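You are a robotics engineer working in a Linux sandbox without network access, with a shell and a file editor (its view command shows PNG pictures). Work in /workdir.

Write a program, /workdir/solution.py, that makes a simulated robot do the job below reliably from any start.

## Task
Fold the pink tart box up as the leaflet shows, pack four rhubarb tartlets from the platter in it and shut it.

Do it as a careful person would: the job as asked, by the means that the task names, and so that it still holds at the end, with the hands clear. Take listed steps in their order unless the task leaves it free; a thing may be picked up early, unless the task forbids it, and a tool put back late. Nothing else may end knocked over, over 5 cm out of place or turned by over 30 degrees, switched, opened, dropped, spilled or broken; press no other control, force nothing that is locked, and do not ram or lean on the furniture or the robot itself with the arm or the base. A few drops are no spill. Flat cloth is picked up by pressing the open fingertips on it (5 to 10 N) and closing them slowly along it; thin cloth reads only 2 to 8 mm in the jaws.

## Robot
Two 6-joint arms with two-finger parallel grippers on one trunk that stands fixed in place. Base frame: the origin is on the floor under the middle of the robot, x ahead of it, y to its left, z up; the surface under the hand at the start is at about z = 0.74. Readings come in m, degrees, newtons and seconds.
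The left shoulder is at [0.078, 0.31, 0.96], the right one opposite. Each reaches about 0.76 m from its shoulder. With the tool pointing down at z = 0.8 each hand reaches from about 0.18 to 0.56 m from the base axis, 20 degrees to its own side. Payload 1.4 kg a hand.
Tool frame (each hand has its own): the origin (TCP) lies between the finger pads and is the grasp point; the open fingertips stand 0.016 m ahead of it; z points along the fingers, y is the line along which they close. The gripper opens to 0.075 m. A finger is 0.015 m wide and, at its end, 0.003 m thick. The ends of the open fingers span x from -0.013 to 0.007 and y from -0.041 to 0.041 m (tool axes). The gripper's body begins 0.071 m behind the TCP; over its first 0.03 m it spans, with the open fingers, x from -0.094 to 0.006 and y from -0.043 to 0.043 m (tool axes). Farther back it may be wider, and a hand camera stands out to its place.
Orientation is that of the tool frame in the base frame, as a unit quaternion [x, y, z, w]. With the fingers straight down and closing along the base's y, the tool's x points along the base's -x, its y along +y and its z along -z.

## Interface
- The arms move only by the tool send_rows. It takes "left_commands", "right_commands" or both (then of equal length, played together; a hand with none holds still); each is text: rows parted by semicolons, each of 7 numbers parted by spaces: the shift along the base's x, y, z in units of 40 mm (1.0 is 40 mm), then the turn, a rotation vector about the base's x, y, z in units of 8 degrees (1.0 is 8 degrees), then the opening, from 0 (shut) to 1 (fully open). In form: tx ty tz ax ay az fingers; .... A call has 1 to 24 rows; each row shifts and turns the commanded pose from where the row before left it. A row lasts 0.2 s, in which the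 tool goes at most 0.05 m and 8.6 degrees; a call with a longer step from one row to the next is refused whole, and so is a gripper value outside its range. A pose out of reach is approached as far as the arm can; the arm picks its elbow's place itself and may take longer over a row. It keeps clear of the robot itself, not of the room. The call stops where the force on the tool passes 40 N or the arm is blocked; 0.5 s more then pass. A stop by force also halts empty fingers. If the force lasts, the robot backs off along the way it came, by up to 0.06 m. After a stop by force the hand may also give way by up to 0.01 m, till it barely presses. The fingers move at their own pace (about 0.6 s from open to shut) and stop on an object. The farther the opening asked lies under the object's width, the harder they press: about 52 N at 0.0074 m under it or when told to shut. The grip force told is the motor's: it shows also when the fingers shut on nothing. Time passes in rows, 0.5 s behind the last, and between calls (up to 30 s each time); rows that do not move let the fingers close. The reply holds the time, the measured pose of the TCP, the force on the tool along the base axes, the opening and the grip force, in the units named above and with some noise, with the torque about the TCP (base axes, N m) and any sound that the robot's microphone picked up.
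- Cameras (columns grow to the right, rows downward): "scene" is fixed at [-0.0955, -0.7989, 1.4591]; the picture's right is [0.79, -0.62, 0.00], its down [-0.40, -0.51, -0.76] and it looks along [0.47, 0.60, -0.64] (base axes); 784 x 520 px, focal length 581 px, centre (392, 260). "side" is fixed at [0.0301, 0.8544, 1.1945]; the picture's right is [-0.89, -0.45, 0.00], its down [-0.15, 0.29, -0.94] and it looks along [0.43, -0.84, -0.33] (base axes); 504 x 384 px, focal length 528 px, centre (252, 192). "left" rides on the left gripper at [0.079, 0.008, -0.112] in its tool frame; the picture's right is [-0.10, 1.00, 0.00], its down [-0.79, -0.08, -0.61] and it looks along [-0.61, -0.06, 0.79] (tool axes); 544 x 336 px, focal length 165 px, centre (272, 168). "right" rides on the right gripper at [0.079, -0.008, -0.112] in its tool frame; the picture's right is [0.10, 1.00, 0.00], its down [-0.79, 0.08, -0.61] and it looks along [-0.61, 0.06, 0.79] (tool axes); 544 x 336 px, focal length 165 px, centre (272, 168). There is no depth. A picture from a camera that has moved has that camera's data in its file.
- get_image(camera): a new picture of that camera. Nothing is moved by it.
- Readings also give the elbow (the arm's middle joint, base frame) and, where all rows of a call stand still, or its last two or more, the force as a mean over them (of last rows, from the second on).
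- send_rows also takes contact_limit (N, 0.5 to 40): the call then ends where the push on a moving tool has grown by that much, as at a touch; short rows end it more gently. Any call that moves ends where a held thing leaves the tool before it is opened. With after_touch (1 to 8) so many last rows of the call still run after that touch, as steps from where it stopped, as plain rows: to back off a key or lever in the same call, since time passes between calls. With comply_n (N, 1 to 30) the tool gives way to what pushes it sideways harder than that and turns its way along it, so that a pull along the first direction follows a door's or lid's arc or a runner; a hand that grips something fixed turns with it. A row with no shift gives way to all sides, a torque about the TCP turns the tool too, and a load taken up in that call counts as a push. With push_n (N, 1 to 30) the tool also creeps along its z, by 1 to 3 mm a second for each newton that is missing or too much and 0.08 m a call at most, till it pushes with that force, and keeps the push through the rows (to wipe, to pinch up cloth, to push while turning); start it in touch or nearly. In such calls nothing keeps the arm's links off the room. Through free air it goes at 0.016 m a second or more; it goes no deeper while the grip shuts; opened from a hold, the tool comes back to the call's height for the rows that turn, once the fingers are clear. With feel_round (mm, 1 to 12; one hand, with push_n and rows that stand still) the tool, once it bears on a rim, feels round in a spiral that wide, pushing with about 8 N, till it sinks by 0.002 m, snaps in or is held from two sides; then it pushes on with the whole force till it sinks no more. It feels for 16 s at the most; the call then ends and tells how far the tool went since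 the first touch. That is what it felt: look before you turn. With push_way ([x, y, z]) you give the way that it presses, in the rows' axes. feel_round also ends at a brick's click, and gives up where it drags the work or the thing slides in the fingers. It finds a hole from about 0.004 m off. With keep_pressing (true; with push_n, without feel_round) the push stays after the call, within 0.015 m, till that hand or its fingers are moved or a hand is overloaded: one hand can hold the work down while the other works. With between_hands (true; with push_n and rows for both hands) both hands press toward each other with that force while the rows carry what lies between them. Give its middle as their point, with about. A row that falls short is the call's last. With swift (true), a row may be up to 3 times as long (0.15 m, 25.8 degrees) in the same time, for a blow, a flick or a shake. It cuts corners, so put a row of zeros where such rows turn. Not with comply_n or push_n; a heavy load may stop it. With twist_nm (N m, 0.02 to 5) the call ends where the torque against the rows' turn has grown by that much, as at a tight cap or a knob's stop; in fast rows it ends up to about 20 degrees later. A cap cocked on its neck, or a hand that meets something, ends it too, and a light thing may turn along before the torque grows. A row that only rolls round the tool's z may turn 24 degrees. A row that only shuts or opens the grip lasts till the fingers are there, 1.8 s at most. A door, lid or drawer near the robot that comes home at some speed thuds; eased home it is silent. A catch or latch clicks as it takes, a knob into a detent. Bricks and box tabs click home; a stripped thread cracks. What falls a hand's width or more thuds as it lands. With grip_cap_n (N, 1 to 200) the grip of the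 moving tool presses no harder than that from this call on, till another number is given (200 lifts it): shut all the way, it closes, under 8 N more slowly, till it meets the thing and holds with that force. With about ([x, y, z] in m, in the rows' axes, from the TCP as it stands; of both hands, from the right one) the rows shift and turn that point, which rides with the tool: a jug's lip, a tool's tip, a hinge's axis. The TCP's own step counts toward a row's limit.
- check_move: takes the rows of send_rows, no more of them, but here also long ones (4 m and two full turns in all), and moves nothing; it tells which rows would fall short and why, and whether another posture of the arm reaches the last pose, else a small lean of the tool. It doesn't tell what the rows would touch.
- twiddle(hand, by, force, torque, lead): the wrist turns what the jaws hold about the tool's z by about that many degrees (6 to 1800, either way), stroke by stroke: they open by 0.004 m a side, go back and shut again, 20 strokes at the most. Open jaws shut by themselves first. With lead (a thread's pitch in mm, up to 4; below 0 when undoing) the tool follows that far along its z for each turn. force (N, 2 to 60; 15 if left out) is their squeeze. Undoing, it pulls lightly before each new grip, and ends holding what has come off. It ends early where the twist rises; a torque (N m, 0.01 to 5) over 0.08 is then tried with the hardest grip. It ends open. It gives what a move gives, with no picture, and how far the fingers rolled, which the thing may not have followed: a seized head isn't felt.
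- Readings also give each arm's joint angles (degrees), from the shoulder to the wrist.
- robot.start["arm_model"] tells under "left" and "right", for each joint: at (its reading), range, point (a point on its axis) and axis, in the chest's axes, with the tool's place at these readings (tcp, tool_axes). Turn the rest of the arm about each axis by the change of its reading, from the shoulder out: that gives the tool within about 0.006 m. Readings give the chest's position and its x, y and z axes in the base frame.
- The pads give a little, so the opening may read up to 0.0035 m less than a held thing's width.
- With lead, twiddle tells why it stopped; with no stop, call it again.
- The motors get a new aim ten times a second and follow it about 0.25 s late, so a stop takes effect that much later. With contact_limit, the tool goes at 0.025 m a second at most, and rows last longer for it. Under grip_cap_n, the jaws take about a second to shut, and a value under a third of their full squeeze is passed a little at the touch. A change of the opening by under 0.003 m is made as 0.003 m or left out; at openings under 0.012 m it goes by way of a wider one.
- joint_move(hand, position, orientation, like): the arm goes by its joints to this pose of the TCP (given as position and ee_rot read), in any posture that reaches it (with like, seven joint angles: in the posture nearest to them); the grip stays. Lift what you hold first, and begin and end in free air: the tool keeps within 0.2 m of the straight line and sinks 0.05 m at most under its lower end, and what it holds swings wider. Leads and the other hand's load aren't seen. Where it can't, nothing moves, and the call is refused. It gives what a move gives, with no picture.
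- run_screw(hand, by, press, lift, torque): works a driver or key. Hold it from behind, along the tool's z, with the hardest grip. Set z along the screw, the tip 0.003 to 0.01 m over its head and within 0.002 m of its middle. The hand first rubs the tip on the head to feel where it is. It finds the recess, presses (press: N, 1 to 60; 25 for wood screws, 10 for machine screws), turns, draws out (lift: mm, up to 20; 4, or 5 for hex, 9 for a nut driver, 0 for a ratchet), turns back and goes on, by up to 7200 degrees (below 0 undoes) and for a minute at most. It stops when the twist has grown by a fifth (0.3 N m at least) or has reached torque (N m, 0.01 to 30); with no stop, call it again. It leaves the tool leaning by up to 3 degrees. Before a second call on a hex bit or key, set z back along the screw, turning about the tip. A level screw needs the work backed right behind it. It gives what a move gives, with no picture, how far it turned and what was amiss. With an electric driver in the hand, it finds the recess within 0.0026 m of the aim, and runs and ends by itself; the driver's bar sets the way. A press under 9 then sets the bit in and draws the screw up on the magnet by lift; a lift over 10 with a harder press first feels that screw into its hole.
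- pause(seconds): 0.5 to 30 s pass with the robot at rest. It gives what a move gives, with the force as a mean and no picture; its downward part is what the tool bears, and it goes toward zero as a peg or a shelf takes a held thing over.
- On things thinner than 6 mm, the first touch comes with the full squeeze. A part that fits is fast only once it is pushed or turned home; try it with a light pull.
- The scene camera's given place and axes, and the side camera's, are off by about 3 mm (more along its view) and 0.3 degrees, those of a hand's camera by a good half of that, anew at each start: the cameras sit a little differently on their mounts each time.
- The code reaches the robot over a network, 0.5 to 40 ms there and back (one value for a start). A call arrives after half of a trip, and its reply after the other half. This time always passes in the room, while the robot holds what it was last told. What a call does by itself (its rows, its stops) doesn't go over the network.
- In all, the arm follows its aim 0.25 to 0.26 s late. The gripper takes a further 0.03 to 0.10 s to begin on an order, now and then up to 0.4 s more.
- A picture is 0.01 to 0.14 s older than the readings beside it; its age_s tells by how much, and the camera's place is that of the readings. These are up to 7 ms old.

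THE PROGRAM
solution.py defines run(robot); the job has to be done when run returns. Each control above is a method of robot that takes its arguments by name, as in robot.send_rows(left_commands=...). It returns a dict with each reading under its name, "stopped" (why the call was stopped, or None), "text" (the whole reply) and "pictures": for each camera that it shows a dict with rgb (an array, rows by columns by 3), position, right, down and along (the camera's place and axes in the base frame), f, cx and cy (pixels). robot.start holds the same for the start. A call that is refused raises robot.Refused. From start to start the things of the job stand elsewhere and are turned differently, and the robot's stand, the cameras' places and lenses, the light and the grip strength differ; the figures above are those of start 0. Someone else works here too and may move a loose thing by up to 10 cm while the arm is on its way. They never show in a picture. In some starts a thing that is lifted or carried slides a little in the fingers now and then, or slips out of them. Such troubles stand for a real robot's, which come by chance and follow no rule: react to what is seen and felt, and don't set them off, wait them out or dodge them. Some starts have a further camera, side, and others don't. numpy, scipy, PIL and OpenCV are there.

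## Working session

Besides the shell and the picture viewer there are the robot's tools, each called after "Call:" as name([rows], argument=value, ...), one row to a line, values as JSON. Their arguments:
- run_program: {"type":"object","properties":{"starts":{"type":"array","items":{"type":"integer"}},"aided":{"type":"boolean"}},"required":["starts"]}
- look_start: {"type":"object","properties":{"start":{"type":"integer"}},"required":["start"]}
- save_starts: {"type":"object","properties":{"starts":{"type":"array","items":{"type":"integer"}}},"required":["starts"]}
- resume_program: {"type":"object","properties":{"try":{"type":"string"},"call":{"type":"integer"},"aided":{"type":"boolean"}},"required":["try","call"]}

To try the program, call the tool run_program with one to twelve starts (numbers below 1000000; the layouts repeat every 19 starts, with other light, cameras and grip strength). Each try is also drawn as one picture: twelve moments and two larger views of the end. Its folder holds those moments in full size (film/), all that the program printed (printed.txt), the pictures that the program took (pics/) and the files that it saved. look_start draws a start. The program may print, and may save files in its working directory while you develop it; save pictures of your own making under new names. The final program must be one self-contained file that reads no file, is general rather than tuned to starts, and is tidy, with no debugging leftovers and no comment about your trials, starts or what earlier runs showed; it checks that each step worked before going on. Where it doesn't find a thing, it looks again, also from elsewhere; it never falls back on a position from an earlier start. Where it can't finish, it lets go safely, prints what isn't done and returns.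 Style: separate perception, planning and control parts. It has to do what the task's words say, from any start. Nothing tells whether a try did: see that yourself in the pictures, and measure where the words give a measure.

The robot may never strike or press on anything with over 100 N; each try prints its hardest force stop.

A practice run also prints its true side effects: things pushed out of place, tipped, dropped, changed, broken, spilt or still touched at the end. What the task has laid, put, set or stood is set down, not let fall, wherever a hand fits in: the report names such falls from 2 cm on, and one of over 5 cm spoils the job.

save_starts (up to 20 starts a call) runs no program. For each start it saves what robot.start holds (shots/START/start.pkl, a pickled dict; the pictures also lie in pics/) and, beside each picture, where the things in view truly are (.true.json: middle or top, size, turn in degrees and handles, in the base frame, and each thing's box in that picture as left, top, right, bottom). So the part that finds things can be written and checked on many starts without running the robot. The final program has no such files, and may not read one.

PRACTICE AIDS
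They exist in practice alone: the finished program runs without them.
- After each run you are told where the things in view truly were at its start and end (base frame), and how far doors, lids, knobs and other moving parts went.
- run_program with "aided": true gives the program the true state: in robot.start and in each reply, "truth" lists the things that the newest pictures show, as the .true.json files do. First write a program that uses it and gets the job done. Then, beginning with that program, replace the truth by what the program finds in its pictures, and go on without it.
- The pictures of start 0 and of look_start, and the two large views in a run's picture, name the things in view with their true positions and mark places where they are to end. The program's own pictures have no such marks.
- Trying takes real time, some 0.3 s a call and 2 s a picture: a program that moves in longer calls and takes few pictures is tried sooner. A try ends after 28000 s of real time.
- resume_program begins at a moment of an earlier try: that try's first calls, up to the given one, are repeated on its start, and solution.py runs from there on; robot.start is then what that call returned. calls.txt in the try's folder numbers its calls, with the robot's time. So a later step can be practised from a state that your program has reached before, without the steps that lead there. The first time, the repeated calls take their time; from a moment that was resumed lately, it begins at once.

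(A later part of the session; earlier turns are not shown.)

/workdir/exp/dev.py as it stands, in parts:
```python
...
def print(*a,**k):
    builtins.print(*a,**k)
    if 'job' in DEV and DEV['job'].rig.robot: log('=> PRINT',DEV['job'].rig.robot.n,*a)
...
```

```bash
cd /workdir; ls runs/108_start229 ; tail -135 runs/108_start229/calls.txt | head -95 | awk '{printf "%s %s %s | ", $1,$2,substr($4,1,4)} END{print ""}'; ls runs/108_start229/pics | grep png | tail -40 | tr '\n' ' '; cat $(ls runs/108_start229/pics/*.json | tail -15 | head -1); echo;  tail -135 runs/108_start233/calls.txt | head -95 | awk '{printf "%s %s %s | ", $1,$2,substr($4,1,4)} END{print ""}'; ls runs/108_start233/pics | grep png | tail -40 | tr '\n' ' '
```

```text
calls.txt
film
film.png
pics
printed.txt
solution.py
443 804.0 get_ | 444 808.0 send | 445 812.9 send | 446 812.9 get_ | 447 814.9 send | 448 815.8 send | 449 816.7 send | 450 818.0 send | 451 822.9 send | 452 822.9 get_ | 453 828.3 send | 454 832.3 paus | 455 836.5 send | 456 838.6 send | 457 838.6 get_ | 458 838.6 get_ | 459 838.6 get_ | 460 841.4 send | 461 843.3 send | 462 848.2 send | 463 854.1 send | 464 854.1 get_ | 465 854.2 get_ | 466 854.3 get_ | 467 854.3 get_ | 468 857.8 send | 469 863.2 send | 470 863.2 get_ | 471 869.4 send | 472 874.5 send | 473 874.5 get_ | 474 875.9 send | 475 875.9 get_ | 476 877.6 send | 477 878.5 send | 478 879.4 send | 479 880.4 send | 480 881.4 send | 481 882.1 send | 482 884.0 send | 483 887.3 send | 484 887.4 get_ | 485 890.1 send | 486 892.6 send | 487 892.6 get_ | 488 893.9 join | 489 899.5 send | 490 901.0 send | 491 901.0 get_ | 492 902.4 send | 493 902.4 get_ | 494 904.1 send | 495 905.0 send | 496 906.0 send | 497 906.9 send | 498 907.9 paus | 499 909.6 send | 500 913.0 send | 501 913.0 get_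 | 502 915.7 send | 503 918.2 send | 504 918.2 get_ | 505 919.3 join | 506 924.3 send | 507 924.3 get_ | 508 925.9 send | 509 925.9 get_ | 510 927.6 send | 511 928.5 send | 512 929.5 send | 513 930.1 send | 514 932.1 send | 515 935.4 send | 516 935.4 get_ | 517 938.2 send | 518 940.7 send | 519 940.7 get_ | 520 941.8 join | 521 947.7 send | 522 947.7 get_ | 523 949.0 send | 524 949.0 get_ | 525 950.8 send | 526 951.7 send | 527 952.5 send | 528 953.2 send | 529 955.2 send | 530 958.1 send | 531 958.1 get_ | 532 960.9 send | 533 963.4 send | 534 963.4 get_ | 535 964.3 join | 536 966.9 send | 537 966.9 get_ | 
467_side.png 472_right.png 477_right.png 478_scene.png 479_side.png 482_left.png 488_right.png 493_right.png 494_scene.png 495_side.png 500_right.png 501_right.png 502_scene.png 503_side.png 506_left.png 509_right.png 511_right.png 520_right.png 523_right.png 528_right.png 530_right.png 538_right.png 541_right.png 544_right.png 546_right.png 553_right.png 556_right.png 560_right.png 562_right.png 569_right.png 572_right.png 575_right.png 576_right.png 580_left.png 583_right.png 588_left.png 593_right.png 612_left.png 613_scene.png 614_side.png {"position": [0.3682, -0.2184, 0.8795], "right": [-0.8757, 0.4807, -0.0439], "down": [0.135, 0.3314, 0.9338], "along": [0.4635, 0.8118, -0.3551], "f": 165.3, "cx": 272.0, "cy": 168.0, "age_s": 0.098}
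539 985.0 get_ | 540 985.2 get_ | 541 985.3 get_ | 542 989.0 send | 543 994.4 send | 544 995.5 send | 545 995.6 get_ | 546 1001.2 send | 547 1001.3 get_ | 548 1005.4 send | 549 1009.8 send | 550 1009.8 get_ | 551 1011.2 send | 552 1011.2 get_ | 553 1013.0 send | 554 1014.0 send | 555 1015.1 send | 556 1015.9 send | 557 1017.8 send | 558 1021.0 send | 559 1021.0 get_ | 560 1023.9 send | 561 1026.8 send | 562 1026.9 get_ | 563 1028.1 join | 564 1031.5 send | 565 1031.5 get_ | 566 1032.9 send | 567 1032.9 get_ | 568 1034.7 send | 569 1035.7 send | 570 1036.6 send | 571 1037.4 send | 572 1039.1 send | 573 1043.1 send | 574 1043.2 get_ | 575 1046.0 send | 576 1049.4 send | 577 1049.4 get_ | 578 1050.6 join | 579 1055.5 send | 580 1055.6 get_ | 581 1057.0 send | 582 1057.0 get_ | 583 1058.8 send | 584 1059.7 send | 585 1060.6 send | 586 1061.5 send | 587 1062.6 paus | 588 1064.5 send | 589 1066.9 send | 590 1067.0 get_ | 591 1069.8 send | 592 1072.3 send | 593 1072.4 get_ | 594 1074.6 join | 595 1077.4 send | 596 1077.5 get_ | 597 1079.5 send | 598 1080.6 send | 599 1082.6 send | 600 1084.8 send | 601 1084.9 get_ | 602 1084.9 get_ | 603 1085.0 get_ | 604 1090.2 send | 605 1091.0 join | 606 1094.0 send | 607 1094.0 get_ | 608 1095.4 send | 609 1095.4 get_ | 610 1097.2 send | 611 1098.2 send | 612 1099.2 send | 613 1100.3 send | 614 1102.3 send | 615 1104.9 send | 616 1105.0 get_ | 617 1107.8 send | 618 1110.5 send | 619 1110.6 get_ | 620 1111.7 join | 621 1116.4 send | 622 1117.2 join | 623 1120.0 send | 624 1120.0 get_ | 625 1120.1 get_ | 626 1135.8 send | 627 1136.7 send | 628 1136.8 get_ | 629 1138.8 send | 630 1139.9 send | 631 1141.9 send | 632 1144.1 send | 633 1144.1 get_ | 
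570_side.png 575_right.png 576_right.png 577_scene.png 578_side.png 582_left.png 584_left.png 587_right.png 589_right.png 596_right.png 599_right.png 602_right.png 604_right.png 612_right.png 615_right.png 618_right.png 620_right.png 628_right.png 631_right.png 634_right.png 639_right.png 640_scene.png 641_side.png 645_left.png 647_left.png 654_left.png 657_left.png 662_right.png 663_right.png 666_right.png 672_right.png 673_scene.png 674_side.png 677_left.png 680_right.png 685_left.png 689_right.png 709_left.png 710_scene.png 711_side.png 
```

```bash
cd /workdir && for r in 100_start67 101_start67 103_start47; do echo "--- $r"; cat runs/$r/solution.py | tail -22 | cut -c1-170; head -c 2300 runs/$r/printed.txt; done
```

```text
--- 100_start67
def run(robot):
    def go(w, n=1, move='0 0 0', **k):
        r = robot.send_rows(left_commands=';'.join([move + ' 0 0 0 %.5f' % (w/75)]*n), **k)
        return '%s%.1f/%.1f' % ('!' if r['stopped'] else '', r['left_gripper_width']*1e3, r['left_grasp_force'])
    go(75, 4)
    for w, cap in [(52,3),(51,3),(50,3),(49,3),(49,3),(48,3),(48,3),(48,3),(47.5,3),(47.5,3),(47,3),(47,3),(47,2),(47,2),(47,1.5),(47,1),(46,2),(46,1.5)]:
        print(w, cap, go(w, 1, grip_cap_n=cap), go(w), go(w), go(w, 2), go(65, 2))
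52 3 52.5/11.4 !49.4/2.0 44.5/6.7 52.5/1.1 65.5/0.0
51 3 !42.9/10.0 51.2/1.1 51.2/1.3 51.2/0.8 65.0/0.0
50 3 !48.6/1.9 48.6/1.3 48.6/2.0 48.6/2.4 64.5/0.1
49 3 49.9/12.7 !48.1/2.1 48.1/2.1 48.1/1.9 65.0/0.1
49 3 49.1/4.6 !48.6/1.8 48.6/2.1 48.6/1.9 64.5/0.0
48 3 48.9/5.4 !48.1/2.0 48.1/2.0 48.1/1.9 65.0/0.1
48 3 48.9/4.4 !48.1/1.1 48.6/1.4 48.4/1.3 65.5/0.0
48 3 48.1/7.8 !46.8/1.5 46.8/2.3 46.8/2.0 64.7/0.0
47.5 3 47.3/11.8 !47.6/2.7 47.8/0.0 48.9/2.0 64.5/0.0
47.5 3 47.6/9.7 !46.0/1.9 46.0/1.7 46.0/1.8 65.0/0.0
47 3 47.6/12.6 !45.5/2.1 45.5/2.4 45.5/2.5 64.5/0.1
47 3 46.0/12.3 !47.3/0.1 46.8/1.3 46.8/1.5 65.0/0.1
47 2 47.3/11.5 !45.5/2.1 45.5/2.1 45.5/2.5 65.5/0.1
47 2 !46.0/2.1 46.0/1.7 45.8/1.6 45.8/1.5 64.7/0.1
47 1.5 48.1/0.9 !47.3/0.9 47.3/1.1 47.3/1.0 65.3/0.1
47 1 49.4/0.8 49.4/0.6 49.4/0.4 49.4/0.3 65.5/0.1
46 2 46.3/4.2 !45.8/1.7 46.0/2.1 46.0/2.0 65.0/0.0
46 1.5 47.3/0.8 !44.7/2.5 44.5/2.5 44.5/3.0 64.5/0.0
--- 101_start67
def run(robot):
    def go(ws, move='0 0 0', **k):
        r = robot.send_rows(left_commands=';'.join(move + ' 0 0 0 %.5f' % (w/75) for w in ws), **k)
        return '%s%.1f/%.1f' % ('!' if r['stopped'] else '', r['left_gripper_width']*1e3, r['left_grasp_force'])
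    go([75]*4, grip_cap_n=200)
    for w in [52, 51, 50, 50, 49, 49, 48.5, 48.5, 48, 48, 48]:
        print(w, go([w+9.6]), go([w+6.4]), go([w+3.2]), go([w]), go([w]), go([w]*2), go([65]*2))
    for w in [50, 49, 48.5, 48.5, 48, 48]:
        print(w, go([w+9.6, w+6.4, w+3.2, w, w]), go([w]), go([w]*2), go([65]*2))
52 61.9/0.2 58.0/0.1 55.1/0.0 !51.2/1.3 51.2/0.8 51.2/0.8 65.3/0.0
51 60.3/0.2 57.2/0.0 54.3/0.4 !50.4/1.5 50.4/1.6 50.4/1.3 65.5/0.0
50 59.5/0.1 56.4/0.0 !51.5/1.0 49.9/2.2 49.9/1.4 49.9/2.0 65.0/0.1
50 59.8/0.2 55.9/0.1 !53.0/0.6 !49.4/1.3 49.4/2.3 49.4/1.3 65.5/0.3
49 58.5/0.1 55.4/0.1 !51.5/0.7 !48.9/1.9 48.9/2.3 48.9/2.6 65.0/0.0
49 59.0/0.0 54.9/0.2 !51.2/1.5 !48.6/1.6 48.6/2.5 48.6/2.7 64.5/0.1
48.5 58.5/0.0 54.6/0.6 !51.0/1.2 !48.4/2.3 48.4/2.7 48.4/2.4 65.3/0.0
48.5 58.2/0.0 55.4/0.0 !51.5/1.1 !47.8/2.8 48.1/2.6 48.1/2.5 65.0/0.1
48 58.0/0.0 54.1/0.6 !50.2/1.3 !47.8/3.2 47.8/3.4 47.8/2.6 64.7/0.0
48 57.7/0.0 55.1/0.1 !51.2/1.1 !47.6/2.8 47.8/3.5 47.8/2.6 64.7/0.0
48 57.7/0.0 54.9/0.0 !50.2/1.2 !47.6/3.3 47.6/3.0 47.6/3.1 64.5/0.0
50 !48.6/1.6 48.6/2.7 48.6/2.5 64.7/0.1
49 !47.3/3.1 47.6/3.2 47.6/3.8 65.5/0.0
48.5 !47.3/3.7 47.3/3.9 47.3/3.3 65.3/0.1
48.5 !47.6/2.4 47.6/3.0 47.6/2.7 64.7/0.0
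48 !46.5/3.7 46.5/4.5 46.5/4.2 64.5/0.0
48 !46.8/2.8 46.8/3.7 46.8/3.5 65.0/0.1
--- 103_start47
def run(robot):
    def go(ws, move='0 0 0', **k):
        r = robot.send_rows(left_commands=';'.join(move + ' 0 0 0 %.5f' % (w/75) for w in ws), **k)
        t, go.t = r['time_s'] - go.t, r['time_s']
        return '%s%.1f/%.1f(%.1f)' % ('!' if r['stopped'] else '', r['left_gripper_width']*1e3, r['left_grasp_force'], t)
    go.t = robot.start['time_s']
    for w in [52, 51, 50, 50, 50, 49, 49, 49, 48, 48, 48, 48, 48, 48, 48, 48, 48, 48]:
        print(w, go([w]), go([w]), go([w]*2)); go([75]*2)
52 !51.0/0.8(1.0) 51.0/1.5(0.7) 51.0/1.7(0.9)
51 !49.6/1.4(0.9) 49.6/2.0(0.8) 49.6/1.4(0.9)
50 !50.0/1.2(1.1) 50.0/1.3(0.7) 50.0/1.9(0.9)
50 !47.6/2.3(0.8) 50.0/1.9(1.3) 50.0/1.3(0.9)
50 49.6/1.4(1.7) 49.6/2.0(0.7) 49.6/1.3(0.9)
49 !49.0/2.2(1.0) 49.0/1.8(0.7) 49.0/2.2(1.0)
49 !47.6/2.1(0.9) 47.6/2.2(0.7) 47.6/2.8(0.9)
49 !49.0/2.0(1.2) 49.0/2.4(0.8) 49.0/2.1(0.9)
48 !45.6/4.0(0.9) 48.3/2.7(1.3) 48.3/2.8(0.9)
48 !45.6/4.1(1.0) 45.6/4.7(1.2) 47.9/2.0(1.4)
48 !45.9/3.8(0.9) 45.6/4.0(1.2) 46.2/3.5(0.9)
48 !45.9/4.1(1.0) 45.6/5.0(1.2) 47.9/2.7(1.4)
48 !45.9/3.6(0.9) 45.6/4.9(1.2) 48.6/0.8(1.5)
48 !47.9/1.0(1.0) 47.9/1.0(0.7) 47.9/1.4(0.9)
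48 !47.9/0.8(1.1) 47.9/1.0(0.8) 47.9/0.7(0.9)
48 !46.6/1.3(1.0) 46.6/2.2(0.7) 46.6/1.4(0.9)
48 !47.6/1.1(1.1) 47.6/1.5(0.7) 47.6/0.8(0.9)
48 !47.9/0.8(1.1) 47.9/1.0(0.7) 47.9/1.0(1.0)
```

```bash
cd /workdir && cat > solution.py <<'EOF'
def run(robot):
    def go(ws, side='right', move='0 0 0', **k):
        r = robot.send_rows(**{side+'_commands':';'.join(move + ' 0 0 0 %.5f' % (w/75) for w in ws)}, **k)
        t, go.t = r['time_s'] - go.t, r['time_s']
        go.w = r[side+'_gripper_width']*1e3; go.g=r[side+'_grasp_force']; go.r=r
        return '%s%.1f/%.1f(%.1f)' % ('!' if r['stopped'] else '', go.w, go.g, t)
    go.t = robot.start['time_s']
    for d in (-.3,-.6,-1,-1.4,-1.8,-2.5,-3.5,.3,.6,1,1.4,1.8,2.5,3.5):
        go([75]*2,'left'); print(d, go([49],'left'), go([49+d],'left'), go([49+d],'left'), go([49+d]*3,'left'))
    low=0
    for i in range(60):
        a=go([49]); txt=go.r['stopped']; h=go.w+.5; b=go([h]); c=go([h]*3); print(a,b,c,end=' | ' if i%2==0 else '\n')
        low = low+1 if go.g<.2*(55-go.w) else 0
        if low==3: break
        go([75]*2)
    print(txt)
EOF
```

```text
(no output)
```

Call:
resume_program(try="108_start229", call=495)

```text
start 229: the program ran to its end; ended at 1207 s after 310 calls; force stops 0; side effects: none; picture: runs/109_start229/film.png
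truly, at the start (base frame, m): pink tart box middle [0.315, -0.185, 0.741], turned -179.0 degrees; rhubarb tartlet middle [0.262, 0.155, 0.76], turned 71.0 degrees; pink tart box inside top [0.315, -0.187, 0.743], turned -179.0 degrees; rhubarb tartlet middle [0.323, 0.227, 0.76], turned -3.0 degrees; rhubarb tartlet middle [0.39, 0.171, 0.76], turned -40.0 degrees; rhubarb tartlet middle [0.329, 0.099, 0.76], turned 34.0 degrees; platter middle [0.326, 0.163, 0.744], turned 140.0 degrees; pink tart box front wall middle [0.313, -0.068, 0.741], turned to -0.0 degrees (shut 90.0, open 0.0); pink tart box wall top middle [0.312, -0.04, 0.741], turned to -0.0 degrees (shut 90.0, open 0.0); pink tart box inner wall middle [0.311, -0.012, 0.741], turned to 0.0 degrees (shut 90.0, open 0.0); pink tart box right front ear middle [0.201, -0.07, 0.741], turned to -0.0 degrees (shut 90.0, open 0.0); pink tart box left front ear middle [0.424, -0.065, 0.741], turned to -0.0 degrees (shut 90.0, open 0.0); pink tart box right side middle [0.204, -0.187, 0.741], turned to 0.0 degrees (shut 90.0, open 0.0); pink tart box left side middle [0.427, -0.182, 0.741], turned to 0.0 degrees (shut 90.0, open 0.0); pink tart box back wall middle [0.318, -0.302, 0.741], turned to -0.0 degrees (shut 90.0, open 0.0); pink tart box right back ear middle [0.207, -0.304, 0.741], turned to 0.0 degrees (shut 90.0, open 0.0)
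truly, at the end (base frame, m): pink tart box middle [0.398, -0.146, 0.741], turned -168.0 degrees; rhubarb tartlet middle [0.445, -0.179, 0.755], turned -85.0 degrees; pink tart box inside top [0.398, -0.148, 0.743], turned -168.0 degrees; rhubarb tartlet middle [0.323, 0.227, 0.76], turned -3.0 degrees; rhubarb tartlet middle [0.332, 0.099, 0.76], turned 38.0 degrees; rhubarb tartlet middle [0.262, 0.155, 0.76], turned 71.0 degrees; platter middle [0.326, 0.163, 0.744], turned 140.0 degrees; pink tart box front wall middle [0.379, -0.056, 0.767], turned to 89.4 degrees (shut 90.0, open 0.0); pink tart box wall top middle [0.379, -0.06, 0.792], turned to 87.8 degrees (shut 90.0, open 0.0); pink tart box inner wall middle [0.38, -0.063, 0.767], turned to 91.4 degrees (shut 90.0, open 0.0); pink tart box right front ear middle [0.323, -0.072, 0.767], turned to 89.6 degrees (shut 90.0, open 0.0); pink tart box left front ear middle [0.436, -0.047, 0.767], turned to 89.6 degrees (shut 90.0, open 0.0); pink tart box right side middle [0.313, -0.164, 0.767], turned to 89.5 degrees (shut 90.0, open 0.0); pink tart box left side middle [0.483, -0.128, 0.767], turned to 89.1 degrees (shut 90.0, open 0.0); pink tart box right back ear middle [0.359, -0.243, 0.767], turned to 93.1 degrees (shut 90.0, open 0.0); pink tart box left back ear middle [0.474, -0.219, 0.767], turned to 91.1 degrees (shut 90.0, open 0.0)
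truly, parts that move: pink tart box front wall turns from 90 (shut) to 0 (open) degrees: -0 at the start, -1.8 to 90.7 on the way, 89.4 at the end; pink tart box wall top turns from 90 (shut) to 0 (open) degrees: -0 at the start, -0.4 to 88.3 on the way, 87.8 at the end; pink tart box inner wall turns from 90 (shut) to 0 (open) degrees: 0 at the start, -0.3 to 138 on the way, 91.4 at the end; pink tart box right front ear turns from 90 (shut) to 0 (open) degrees: -0 at the start, -0.3 to 159 on the way, 89.6 at the end; pink tart box left front ear turns from 90 (shut) to 0 (open) degrees: -0 at the start, -0.6 to 157.2 on the way, 89.6 at the end; pink tart box right side turns from 90 (shut) to 0 (open) degrees: 0 at the start, 0 to 132.4 on the way, 89.5 at the end; pink tart box left side turns from 90 (shut) to 0 (open) degrees: 0 at the start, 0 to 131.9 on the way, 89.1 at the end; pink tart box back wall turns from 90 (shut) to 0 (open) degrees: -0 at the start, -1.9 to 38.1 on the way, 38.1 at the end
1.3) 47.4/2.0(1.1)
49.4/12.4(1.6) 50.6/7.2(1.2) !49.9/1.6(0.4) | !47.4/1.9(1.0) 47.4/1.9(0.7) 47.4/2.4(1.1)
49.8/13.0(1.6) 50.1/0.2(1.2) 50.6/2.9(1.1) | !49.0/1.0(1.0) 49.0/2.1(0.7) 49.0/2.6(1.1)
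!47.8/2.2(0.9) 47.8/2.2(0.7) 47.8/2.1(1.1) | 49.3/2.3(0.9) 49.3/1.8(0.7) 49.3/2.2(1.1)
!47.8/1.7(1.0) 47.8/1.5(0.7) 47.8/1.8(1.1) | !47.5/1.5(0.8) 47.5/2.0(0.7) 47.5/1.7(1.1)
!49.0/1.7(1.0) 49.0/1.7(0.7) 48.8/2.1(1.1) | !47.7/1.9(0.9) 47.7/2.6(0.7) 47.7/2.4(1.1)
!49.0/1.6(1.1) 49.0/1.5(0.7) 49.0/1.2(1.1) | !47.8/1.2(0.9) 47.8/1.8(0.7) 47.8/1.7(1.1)
!47.8/1.8(0.9) 47.8/2.0(0.7) 47.8/1.8(1.1) | !49.1/1.5(1.2) 49.1/2.7(0.7) 49.3/1.6(1.1)
!48.2/1.6(1.3) 48.2/1.6(0.7) 48.2/1.4(1.1) | !47.8/2.1(0.9) 47.8/1.8(0.7) 47.8/1.5(1.1)
!47.8/1.6(0.8) 47.8/2.0(0.7) 47.8/2.4(1.1) | !47.7/1.6(0.8) 47.7/1.8(0.7) 47.7/1.4(1.1)
!49.0/2.0(1.0) 49.0/1.9(0.7) 49.0/1.4(1.1) | 47.8/1.8(1.1) 47.8/2.3(0.7) 47.8/1.6(1.1)
!49.1/1.5(1.1) 49.1/1.8(0.7) 49.3/1.9(1.1) | !47.8/2.2(0.9) 47.8/1.5(0.7) 47.8/1.4(1.1)
!46.4/6.7(1.2) !46.2/2.8(1.1) 46.2/2.9(1.1) | !47.7/1.6(0.9) 47.7/1.7(0.7) 47.7/2.6(1.1)
!49.0/1.8(1.2) 49.0/0.8(0.7) 49.0/1.4(1.1) | !47.7/4.4(0.9) 48.3/1.9(1.2) !48.3/1.8(0.5)
!47.7/1.5(1.0) 47.7/2.4(0.7) 47.7/1.9(1.1) | !48.8/1.8(1.0) 48.8/1.4(0.7) 48.8/1.0(1.1)
!47.7/1.9(0.9) 47.7/2.3(0.7) 47.7/2.5(1.2) | !48.8/1.1(1.0) 48.8/1.2(0.7) 48.8/1.9(1.1)
!49.0/0.4(1.1) 49.0/1.3(0.7) 49.0/1.0(1.1) | !47.8/1.5(0.9) 47.8/2.0(0.7) 47.8/2.1(1.1)
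!47.7/1.3(1.0) 47.7/1.9(0.7) 47.7/2.2(1.1) | !48.8/1.0(1.0) 48.8/1.3(0.7) 49.0/1.5(1.1)
!47.7/2.1(1.0) 47.7/2.2(0.7) 47.7/1.9(1.1) | !49.0/0.5(1.1) 49.0/1.4(0.7) 49.0/1.5(1.1)
!47.5/1.9(1.0) 47.5/2.4(0.7) 47.5/1.8(1.1) | !48.6/1.3(1.0) 48.8/1.1(0.7) 48.8/1.7(1.1)
!47.8/1.8(0.9) 47.8/1.5(0.7) 47.8/1.9(1.1) | !47.8/2.1(0.9) 47.8/1.9(0.7) 47.8/1.6(1.1)
!47.7/1.6(1.0) 47.8/2.4(0.7) 47.8/1.9(1.1) | !47.8/1.4(0.8) 47.8/1.8(0.7) 47.8/1.7(1.1)
!49.0/1.2(1.1) 49.0/0.8(0.7) 49.0/1.0(1.1) | !47.8/1.5(0.9) 47.8/1.9(0.7) 47.8/1.7(1.1)
!47.7/2.2(1.0) 47.7/1.8(0.7) 47.7/2.5(1.1) | !48.8/1.1(1.0) 48.8/0.8(0.7) 48.8/1.7(1.1)
!47.8/1.6(0.9) 47.8/1.7(0.7) 47.8/2.0(1.1) | !47.7/1.8(1.0) 47.7/1.9(0.7) 47.7/1.9(1.1)
!49.0/0.4(1.0) 49.0/1.0(0.7) 49.0/1.5(1.1) | !47.7/2.3(1.0) 47.7/1.9(0.7) 47.7/2.0(1.1)
!47.8/1.4(1.0) 47.8/2.6(0.7) 47.8/1.8(1.1) | !47.8/2.0(1.0) 47.8/2.6(0.7) 47.8/2.5(1.1)
!47.8/1.7(0.9) 47.8/2.2(0.7) 47.8/1.6(1.1) | !49.0/0.8(1.1) 49.0/1.3(0.7) 49.0/0.8(1.1)
stopped in row 1 (right hand): the held thing left the tool; the commanded pose is now the measured one
```

```bash
cd /workdir; head -16 runs/109_start229/printed.txt
```

```text
-0.3 48.8/0.1(0.9) 48.8/0.0(0.7) 48.8/0.1(0.7) 48.8/0.1(1.1)
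-0.6 48.8/0.1(0.9) 48.8/0.1(0.7) 48.8/0.0(0.8) 48.8/0.2(1.1)
-1 48.8/0.0(0.9) 48.8/0.0(0.6) 48.8/0.2(0.8) 48.8/0.1(1.1)
-1.4 48.8/0.1(0.9) 48.8/0.0(0.7) 48.8/0.1(0.7) 48.8/0.0(1.1)
-1.8 48.8/0.2(0.9) 48.8/0.1(0.7) 48.8/0.1(0.7) 48.8/0.1(1.1)
-2.5 48.8/0.0(0.9) 45.8/0.0(0.7) 45.8/0.1(0.7) 45.8/0.1(1.1)
-3.5 48.8/0.1(0.9) 45.8/0.1(0.7) 45.8/0.1(0.7) 45.8/0.1(1.1)
0.3 48.8/0.2(0.9) 48.8/0.0(0.7) 48.8/0.1(0.7) 48.8/0.0(1.1)
0.6 48.8/0.0(0.9) 48.8/0.0(0.7) 48.8/0.0(0.7) 48.8/0.3(1.1)
1 48.8/0.1(0.9) 48.8/0.1(0.7) 48.8/0.1(0.7) 48.8/0.1(1.1)
1.4 48.8/0.1(0.9) 48.8/0.0(0.8) 48.8/0.1(0.6) 48.8/0.0(1.1)
1.8 48.8/0.1(0.9) 51.8/0.0(0.7) 51.8/0.0(0.7) 51.8/0.1(1.1)
2.5 48.8/0.0(0.9) 51.8/0.0(0.7) 51.8/0.0(0.7) 51.8/0.1(1.1)
3.5 48.8/0.1(0.9) 52.8/0.0(0.7) 52.8/0.1(0.7) 52.8/0.0(1.1)
49.8/1.7(1.6) 48.6/3.4(1.5) 48.6/3.2(1.1) | !46.6/4.0(0.8) 46.6/4.8(0.7) 46.6/4.2(1.1)
!49.0/2.3(1.2) 49.0/2.7(0.7) 49.0/2.1(1.1) | !47.7/3.9(1.0) 47.7/3.7(0.7) 47.7/3.6(1.1)
```

```bash
cd /workdir && ls && cat solution.py && cat final.sh mk.sh && wc -l src/*
```

```text
__pycache__
cal16.pkl
ed.py
exp
fake.py
fall.sh
final.sh
fits.pkl
lib.py
mk.sh
pics
pn.pk
runs
shots
show.py
solution.py
solution_094.py
solution_108.py
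src
src_081
src_085
src_087
src_090
src_091
src_092
src_093
src_094
src_095
src_102
src_107
start0
t1.py
t10.py
t11.py
t12.py
t13.py
t14.py
t15.py
t16.py
t17.py
t18.py
t2.py
t20.py
t21.py
t22.py
t23.py
t24.py
t25.py
t26.py
t27.py
t3.py
t30.py
t31.py
t32.py
t33.py
t34.py
t35.py
t36.py
t37.py
t4.py
t40.py
t41.py
t42.py
t43.py
t44.py
t45.py
t46.py
t47.py
t48.py
t49.py
t5.py
t50.py
t51.py
t52.py
t53.py
t54.py
t55.py
t56.py
t57.py
t58.py
t59.py
t6.py
t60.py
t61.py
t62.py
t63.py
t64.py
t65.py
t66.py
t7.py
t70.py
t71.py
t72.py
t73.py
t8.py
t9.py
t_dim.py
t_kin.py
tarts.pk
true_poses.pkl
v
vp.py
def run(robot):
    def go(ws, side='right', move='0 0 0', **k):
        r = robot.send_rows(**{side+'_commands':';'.join(move + ' 0 0 0 %.5f' % (w/75) for w in ws)}, **k)
        t, go.t = r['time_s'] - go.t, r['time_s']
        go.w = r[side+'_gripper_width']*1e3; go.g=r[side+'_grasp_force']; go.r=r
        return '%s%.1f/%.1f(%.1f)' % ('!' if r['stopped'] else '', go.w, go.g, t)
    go.t = robot.start['time_s']
    for d in (-.3,-.6,-1,-1.4,-1.8,-2.5,-3.5,.3,.6,1,1.4,1.8,2.5,3.5):
        go([75]*2,'left'); print(d, go([49],'left'), go([49+d],'left'), go([49+d],'left'), go([49+d]*3,'left'))
    low=0
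    for i in range(60):
        a=go([49]); txt=go.r['stopped']; h=go.w+.5; b=go([h]); c=go([h]*3); print(a,b,c,end=' | ' if i%2==0 else '\n')
        low = low+1 if go.g<.2*(55-go.w) else 0
        if low==3: break
        go([75]*2)
    print(txt)
#!/bin/sh
cd /workdir; cat src/*.py | sed -e :a -e '/^\n*$/{$d;N;ba' -e '}' > solution.py; python3 -m py_compile solution.py; wc -l solution.py
#!/bin/sh
cd /workdir; cat src/*.py exp/dev.py exp/$1.py > solution.py; python3 -m py_compile solution.py
   100 src/a_geometry.py
   133 src/b_arm.py
   101 src/c_box.py
    76 src/d_vision.py
   114 src/d_vision2.py
   184 src/d_vision3.py
    70 src/d_vision4.py
    68 src/d_vision5.py
   111 src/d_vision6.py
   298 src/e_plan.py
   351 src/e_plan2.py
   245 src/f_control.py
   244 src/g_moves.py
   220 src/h_folds.py
   305 src/i_job.py
  2620 total
```

```bash
cd /workdir && cat src/i_job*
```

```text
class Packing(Moves):
    """The motions that bring a tartlet into the box."""

    def feels(self, hand, squeeze):
        """Whether the jaws press that hard; so small a force does not show in every reading."""
        for _ in range(3):
            if hand.squeeze < squeeze:
                self.rig.wait(0.5)
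        return hand.squeeze >= squeeze

    def lower_round(self, hand, tartlet, pick):
        """Lower the open jaws round a tartlet, steering by the hand's camera."""
        rig = self.rig
        for height in (0.03, 0):
            seen = self.eyes.tartlets_near(hand.side, tartlet)
            if len(seen) == 0 or length(seen[0] - tartlet) > 0.02:
                raise Stuck("the tartlet is not where it was")
            down = shifted(self.tracker.box @ pick.tools[1], seen[0] - tartlet)
            rig.glide(hand, [shifted(down, 0.03 * Z), shifted(down, height * Z)], step=0.012)
        if hand.pose[2, 3] > down[2, 3] + 0.008:
            seen = apply(inverse(hand.pose), self.eyes.tartlets_near(hand.side, tartlet))
            if len(seen) == 0 or abs(seen[0, 1]) > 0.006:
                raise Stuck("a finger has landed on a tartlet")
        for _ in range(3):
            rig.settle(hand, down, 0.003, 2)
            rig.relax(hand)
            if hand.lag(down) < 0.007:
                return
        raise Stuck("the jaws do not get down round the tartlet")

    def close_gently(self, hand):
        """Close to a squeeze of about 3 N in one go, then aim at the width found, so that the jaws keep still."""
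        rig = self.rig
        for width in TART_GRIPS:
            rig.grip(hand, width, 1, tries=1)
            rig.grip(hand, hand.width + 0.0005, 1, tries=1)
            if self.feels(hand, 0.9):
                return
            rig.grip(hand, TART_OPENING)
        raise Stuck("the jaws feel no tartlet")

    def pack(self, tartlet, spot, pick, place):
        """Take a tartlet (base frame) to a spot in the box. Returns where it then stands in the box."""
        rig, tracker, self.stroke = self.rig, self.tracker, place
        self.park(rig.other(rig.hands[pick.side]))
        hand = self.reach(pick)
        self.lower_round(hand, tartlet, pick)
        self.close_gently(hand)
        for stroke, step in ((pick, 0.015), (place, 0.03)):
            rig.glide(hand, tracker.box @ stroke.tools[0], step=step)
            if not self.feels(hand, 0.5):
                raise Stuck("the tartlet is not in the jaws")
        with contextlib.suppress(Stuck):
            self.eyes.look(hand.side)
        above, down = tracker.box @ place.tools
        rig.glide(hand, [above, shifted(down, -0.002 * Z)], step=0.01, rest=1)
        rig.glide(hand, [hand.target] * 2 + [above], TART_OPENING, step=0.015)
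        seen = apply(inverse(tracker.box), self.eyes.tartlets_near(hand.side, apply(tracker.box, spot)))
        if len(seen) == 0 or length(seen[0] - spot) > ON_SPOT:
            raise Stuck("the tartlet is not in its place")
        return seen[0]


# =====================================================================================
# The job
# =====================================================================================

class Unfinished(Exception):
    """A step has failed in all its tries."""


class Job:
    """Folding, packing and shutting; each step is repeated until its result is seen."""
    EARS = ["near back ear", "far back ear", "far front ear", "near front ear"]
    WINGS = ["near wing", "far wing"]

    def __init__(self, robot):
        self.rig = rig = Rig(robot)
        self.eyes, self.tracker, self.table = Eyes(rig), rig.tracker, Table()
        self.planner = Planner(self.tracker, self.table)
        self.folds, self.packing = Folds(rig, self.eyes, self.planner), Packing(rig, self.eyes, self.planner)
        self.loose, self.packed = [], {}

    @property
    def angles(self):
        return self.tracker.angles

    def attempt(self, what, action):
        try:
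            action()
            return True
        except (Stuck, self.rig.robot.Refused) as reason:
            print(f"{what}: {reason}")
            return False

    def achieve(self, what, done, action, tries=12):
        """Repeat an action till it has worked, each time with other strokes if there are any."""
        for _ in range(tries):
            if done():
                return
            self.folds.stroke = self.packing.stroke = None
            if not self.attempt(what, action):
                self.recover(what)
            if not done():
                self.planner.failed += filter(None, [self.folds.stroke, self.packing.stroke])
        if not done():
            raise Unfinished(what)

    def recover(self, what):
        """Back off and look at the whole box with all cameras, one hand's from above."""
        def look(choice):
            if choice is not None:
                self.folds.overlook(self.tracker["place"], choice)
            self.eyes.look(*SIDES, *self.eyes.fixed)

        self.attempt("backing off", self.folds.withdraw)
        self.attempt("looking again", lambda: look(None))
        if not any(self.attempt("looking from above", lambda: look(choice)) for choice in range(4)):
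            raise Unfinished(what)

    def survey(self):
        """Find the blank and what is round it, and learn from it how the arms truly stand."""
        rig, eyes, folds, tracker = self.rig, self.eyes, self.folds, self.tracker
        for hand in rig.hands.values():
            folds.park(hand)
        pictures = eyes.pictures([*SIDES, *eyes.fixed])
        eyes.find_blank(pictures)
        self.table.survey(eyes.views(pictures), tracker["place"])
        pictures = pictures[2:]
        for side in reversed(SIDES):
            strokes, seen = folds.lookouts(tracker["place"], [side])[:12], 0
            while strokes and seen < 2:
                hand = folds.reach(strokes.pop(0))
                picture = rig.picture(side)
                if tracker.update([picture]) > eyes.GOOD if seen else eyes.calibrate(picture):
                    pictures, seen = [*pictures, rig.masked(picture)], seen + 1
                strokes.sort(key=lambda s: -length(hand.arm.solve(tracker.box @ s.tools[0])[0] - hand.q))
            if not seen:
                raise Stuck(f"the {side} camera does not show the blank")
            folds.park(rig.hands[side])
        pictures += eyes.pictures(SIDES)
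        self.table.platter = self.find_loose(pictures, len(SPOTS))[:, :2]
        self.table.survey(eyes.views(pictures), tracker["place"])

    def find_loose(self, pictures, count):
        """The tartlets outside the box; more pictures are added while fewer than `count` are seen."""
        for attempt in range(5):
            found = self.eyes.tartlets(pictures)
            if len(found) >= count:
                break
            hints = np.vstack([found[:, :2], self.table.platter])
            spot = hints.mean(0) if len(hints) and attempt < 3 else self.tracker["place"] + (0.45 - 0.08 * attempt) * Y
            pictures += self.eyes.pictures([self.packing.overlook(spot, attempt)])
        return found[:count]

    def fold_panel(self, name, degrees):
        folds = self.folds

        def action():
            if slope_of(name, self.angles) < RAISED:
                folds.raise_panel(folds.prepare(pinch_step(self.angles, name)))
            if slope_of(name, self.angles) >= RAISED:
                folds.crease(folds.prepare(crease_step(self.angles, name, degrees)))

        least = rest_angle(degrees) - 12
        self.achieve(f"folding the {name} panel", lambda: slope_of(name, self.angles) > least, action)

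    def fold_sides(self):
        """Raise the side walls, and crease the inner wall, by which the front wall is lifted later."""
        def trouble(name):
            choice = self.planner.choose(pinch_step(self.angles, name), self.tracker.box, 0.1)
            return choice[0].cost if choice else np.inf

        for name in sorted(("near", "far"), key=trouble):
            self.fold_panel(name, 135)
        self.fold_panel("inner", 120)

    def fold_ears(self, names=EARS, least=70):
        for k, name in enumerate(names):
            starts = itertools.cycle((None, 64, 58) if "front" in name else (None,))

            def action():
                later = (ear_step(self.angles, other) for other in names[k + 1:])
                self.folds.fold_ear(self.folds.prepare(ear_step(self.angles, name, next(starts)), later))

            self.achieve(f"folding the {name}", lambda: self.angles[name] > least, action)

    def fold_front(self):
        folds = self.folds

        def action():
            if self.angles["front"] < HALF_UP:
                folds.lift_front(folds.prepare(lift_step(self.angles), [roll_step({**self.angles, "front": 50})]))
            if self.angles["front"] >= HALF_UP:
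                folds.roll_in(folds.prepare(roll_step(self.angles)))

        self.achieve("locking the front wall", lambda: self.angles["front"] > 80, action)

    def fold_lid(self):
        """Crease the wings and the flap while the lid lies flat, and clear the back wall's way of ears."""
        folds = self.folds
        self.fold_ears(self.EARS[:2], 87)
        for name in self.WINGS:
            self.fold_panel(name, 100)
        self.fold_panel("flap", 110)
        for name in self.WINGS:
            self.achieve(f"folding the {name}", lambda: self.angles[name] > 90,
                         lambda: folds.flatten(folds.prepare(flatten_step(self.angles, name, 168))))

    def fold_back(self):
        folds = self.folds

        def action():
            later = [lid_step({**self.angles, "back": 21, "lid": 0}), tuck_step(self.angles)]
            if slope_of("lid", self.angles) < 15:
                folds.lift_back(folds.prepare(back_step(self.angles), later))
            folds.raise_back(folds.prepare(lid_step(self.angles, LID_UP), later))
            folds.release()

        self.achieve("raising the back wall", lambda: self.angles["back"] > 31, action)

    def take_stock(self):
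        """See which places in the box are taken, and where the other tartlets are."""
        eyes = self.eyes
        camera = self.packing.overlook(self.tracker["place"])
        eyes.look(camera)
        box, pictures = self.tracker.box, eyes.pictures([camera])
        view, strays = eyes.views(pictures)[0], []
        self.packed = {index: spot for index, spot in enumerate(SPOTS) if is_taken(*view, apply(box, spot))}
        for tartlet in find_tartlets(*view, TABLE + CARD):
            spot = apply(inverse(box), tartlet)
            distances = length(SPOTS - spot)
            if distances.min() < ON_SPOT:
                self.packed[distances.argmin()] = spot
            elif in_box(box, tartlet):
                strays.append(tartlet)
                self.packed = {k: at for k, at in self.packed.items() if length(at - spot) > 0.045}
        missing = len(SPOTS) - len(self.packed) - len(strays)
        outside = self.find_loose(pictures + eyes.pictures(eyes.fixed), missing) if missing > 0 else []
        self.loose = strays + sorted(outside, key=lambda tartlet: -tartlet[0])
        if len(outside) == len(SPOTS):
            self.table.platter = outside[:, :2]

    def pack_one(self):
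        planner, tracker = self.planner, self.tracker
        if not self.loose:
            self.take_stock()
        free = [index for index in range(len(SPOTS)) if index not in self.packed]
        if not free or not self.loose:
            return
        (tartlet, *rest), self.loose = self.loose, []
        if in_box(tracker.box, tartlet):
            free.sort(key=lambda index: length(apply(tracker.box, SPOTS[index]) - tartlet))
        packed = np.reshape(list(self.packed.values()), (-1, 3))
        for _ in range(3):
            spot, *others = apply(inverse(tracker.box), [tartlet, *rest])
            picks = planner.picks(spot, np.vstack([packed, *others]))
            steps = [tart_step(self.angles, SPOTS[index], np.delete(SPOTS, index, 0), TART_OPENING,
                               sorted({pick.grasp for pick in picks})) for index in free]
            strokes = planner.transfer(picks, steps[0])
            if strokes:
                self.packed[free[0]] = self.packing.pack(tartlet, SPOTS[free[0]], *strokes)
                self.loose = rest
                if not rest:
                    self.take_stock()
                return
            self.packing.move_box(planner.best_place(steps))

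    def pack(self):
        for count in range(1, len(SPOTS) + 1):
            self.achieve(f"packing tartlet {count}", lambda: len(self.packed) >= count, self.pack_one)

    def shut(self):
        folds = self.folds
        self.achieve("shutting the lid", lambda: slope_of("lid", self.angles) > 172,
                     lambda: folds.shut_lid(folds.prepare(lid_step(self.angles), [tuck_step(self.angles)])))

    def leave(self):
        self.attempt("letting go", self.folds.withdraw)
        for hand in self.rig.hands.values():
            self.attempt("clearing the hands", lambda: self.folds.park(hand))

    def carry_out(self):
        if not any(self.attempt("finding the box", self.survey) for _ in range(3)):
            raise Unfinished("finding the box")
        self.fold_sides()
        self.fold_ears()
        self.fold_front()
        self.fold_lid()
        self.fold_back()
        self.pack()
        self.shut()


def run(robot):
    job = Job(robot)
    try:
        job.carry_out()
        print("The box is folded, packed and shut.")
    except Unfinished as step:
        print(f"Not done: {step}, and the steps after it.")
    finally:
        job.leave()
```

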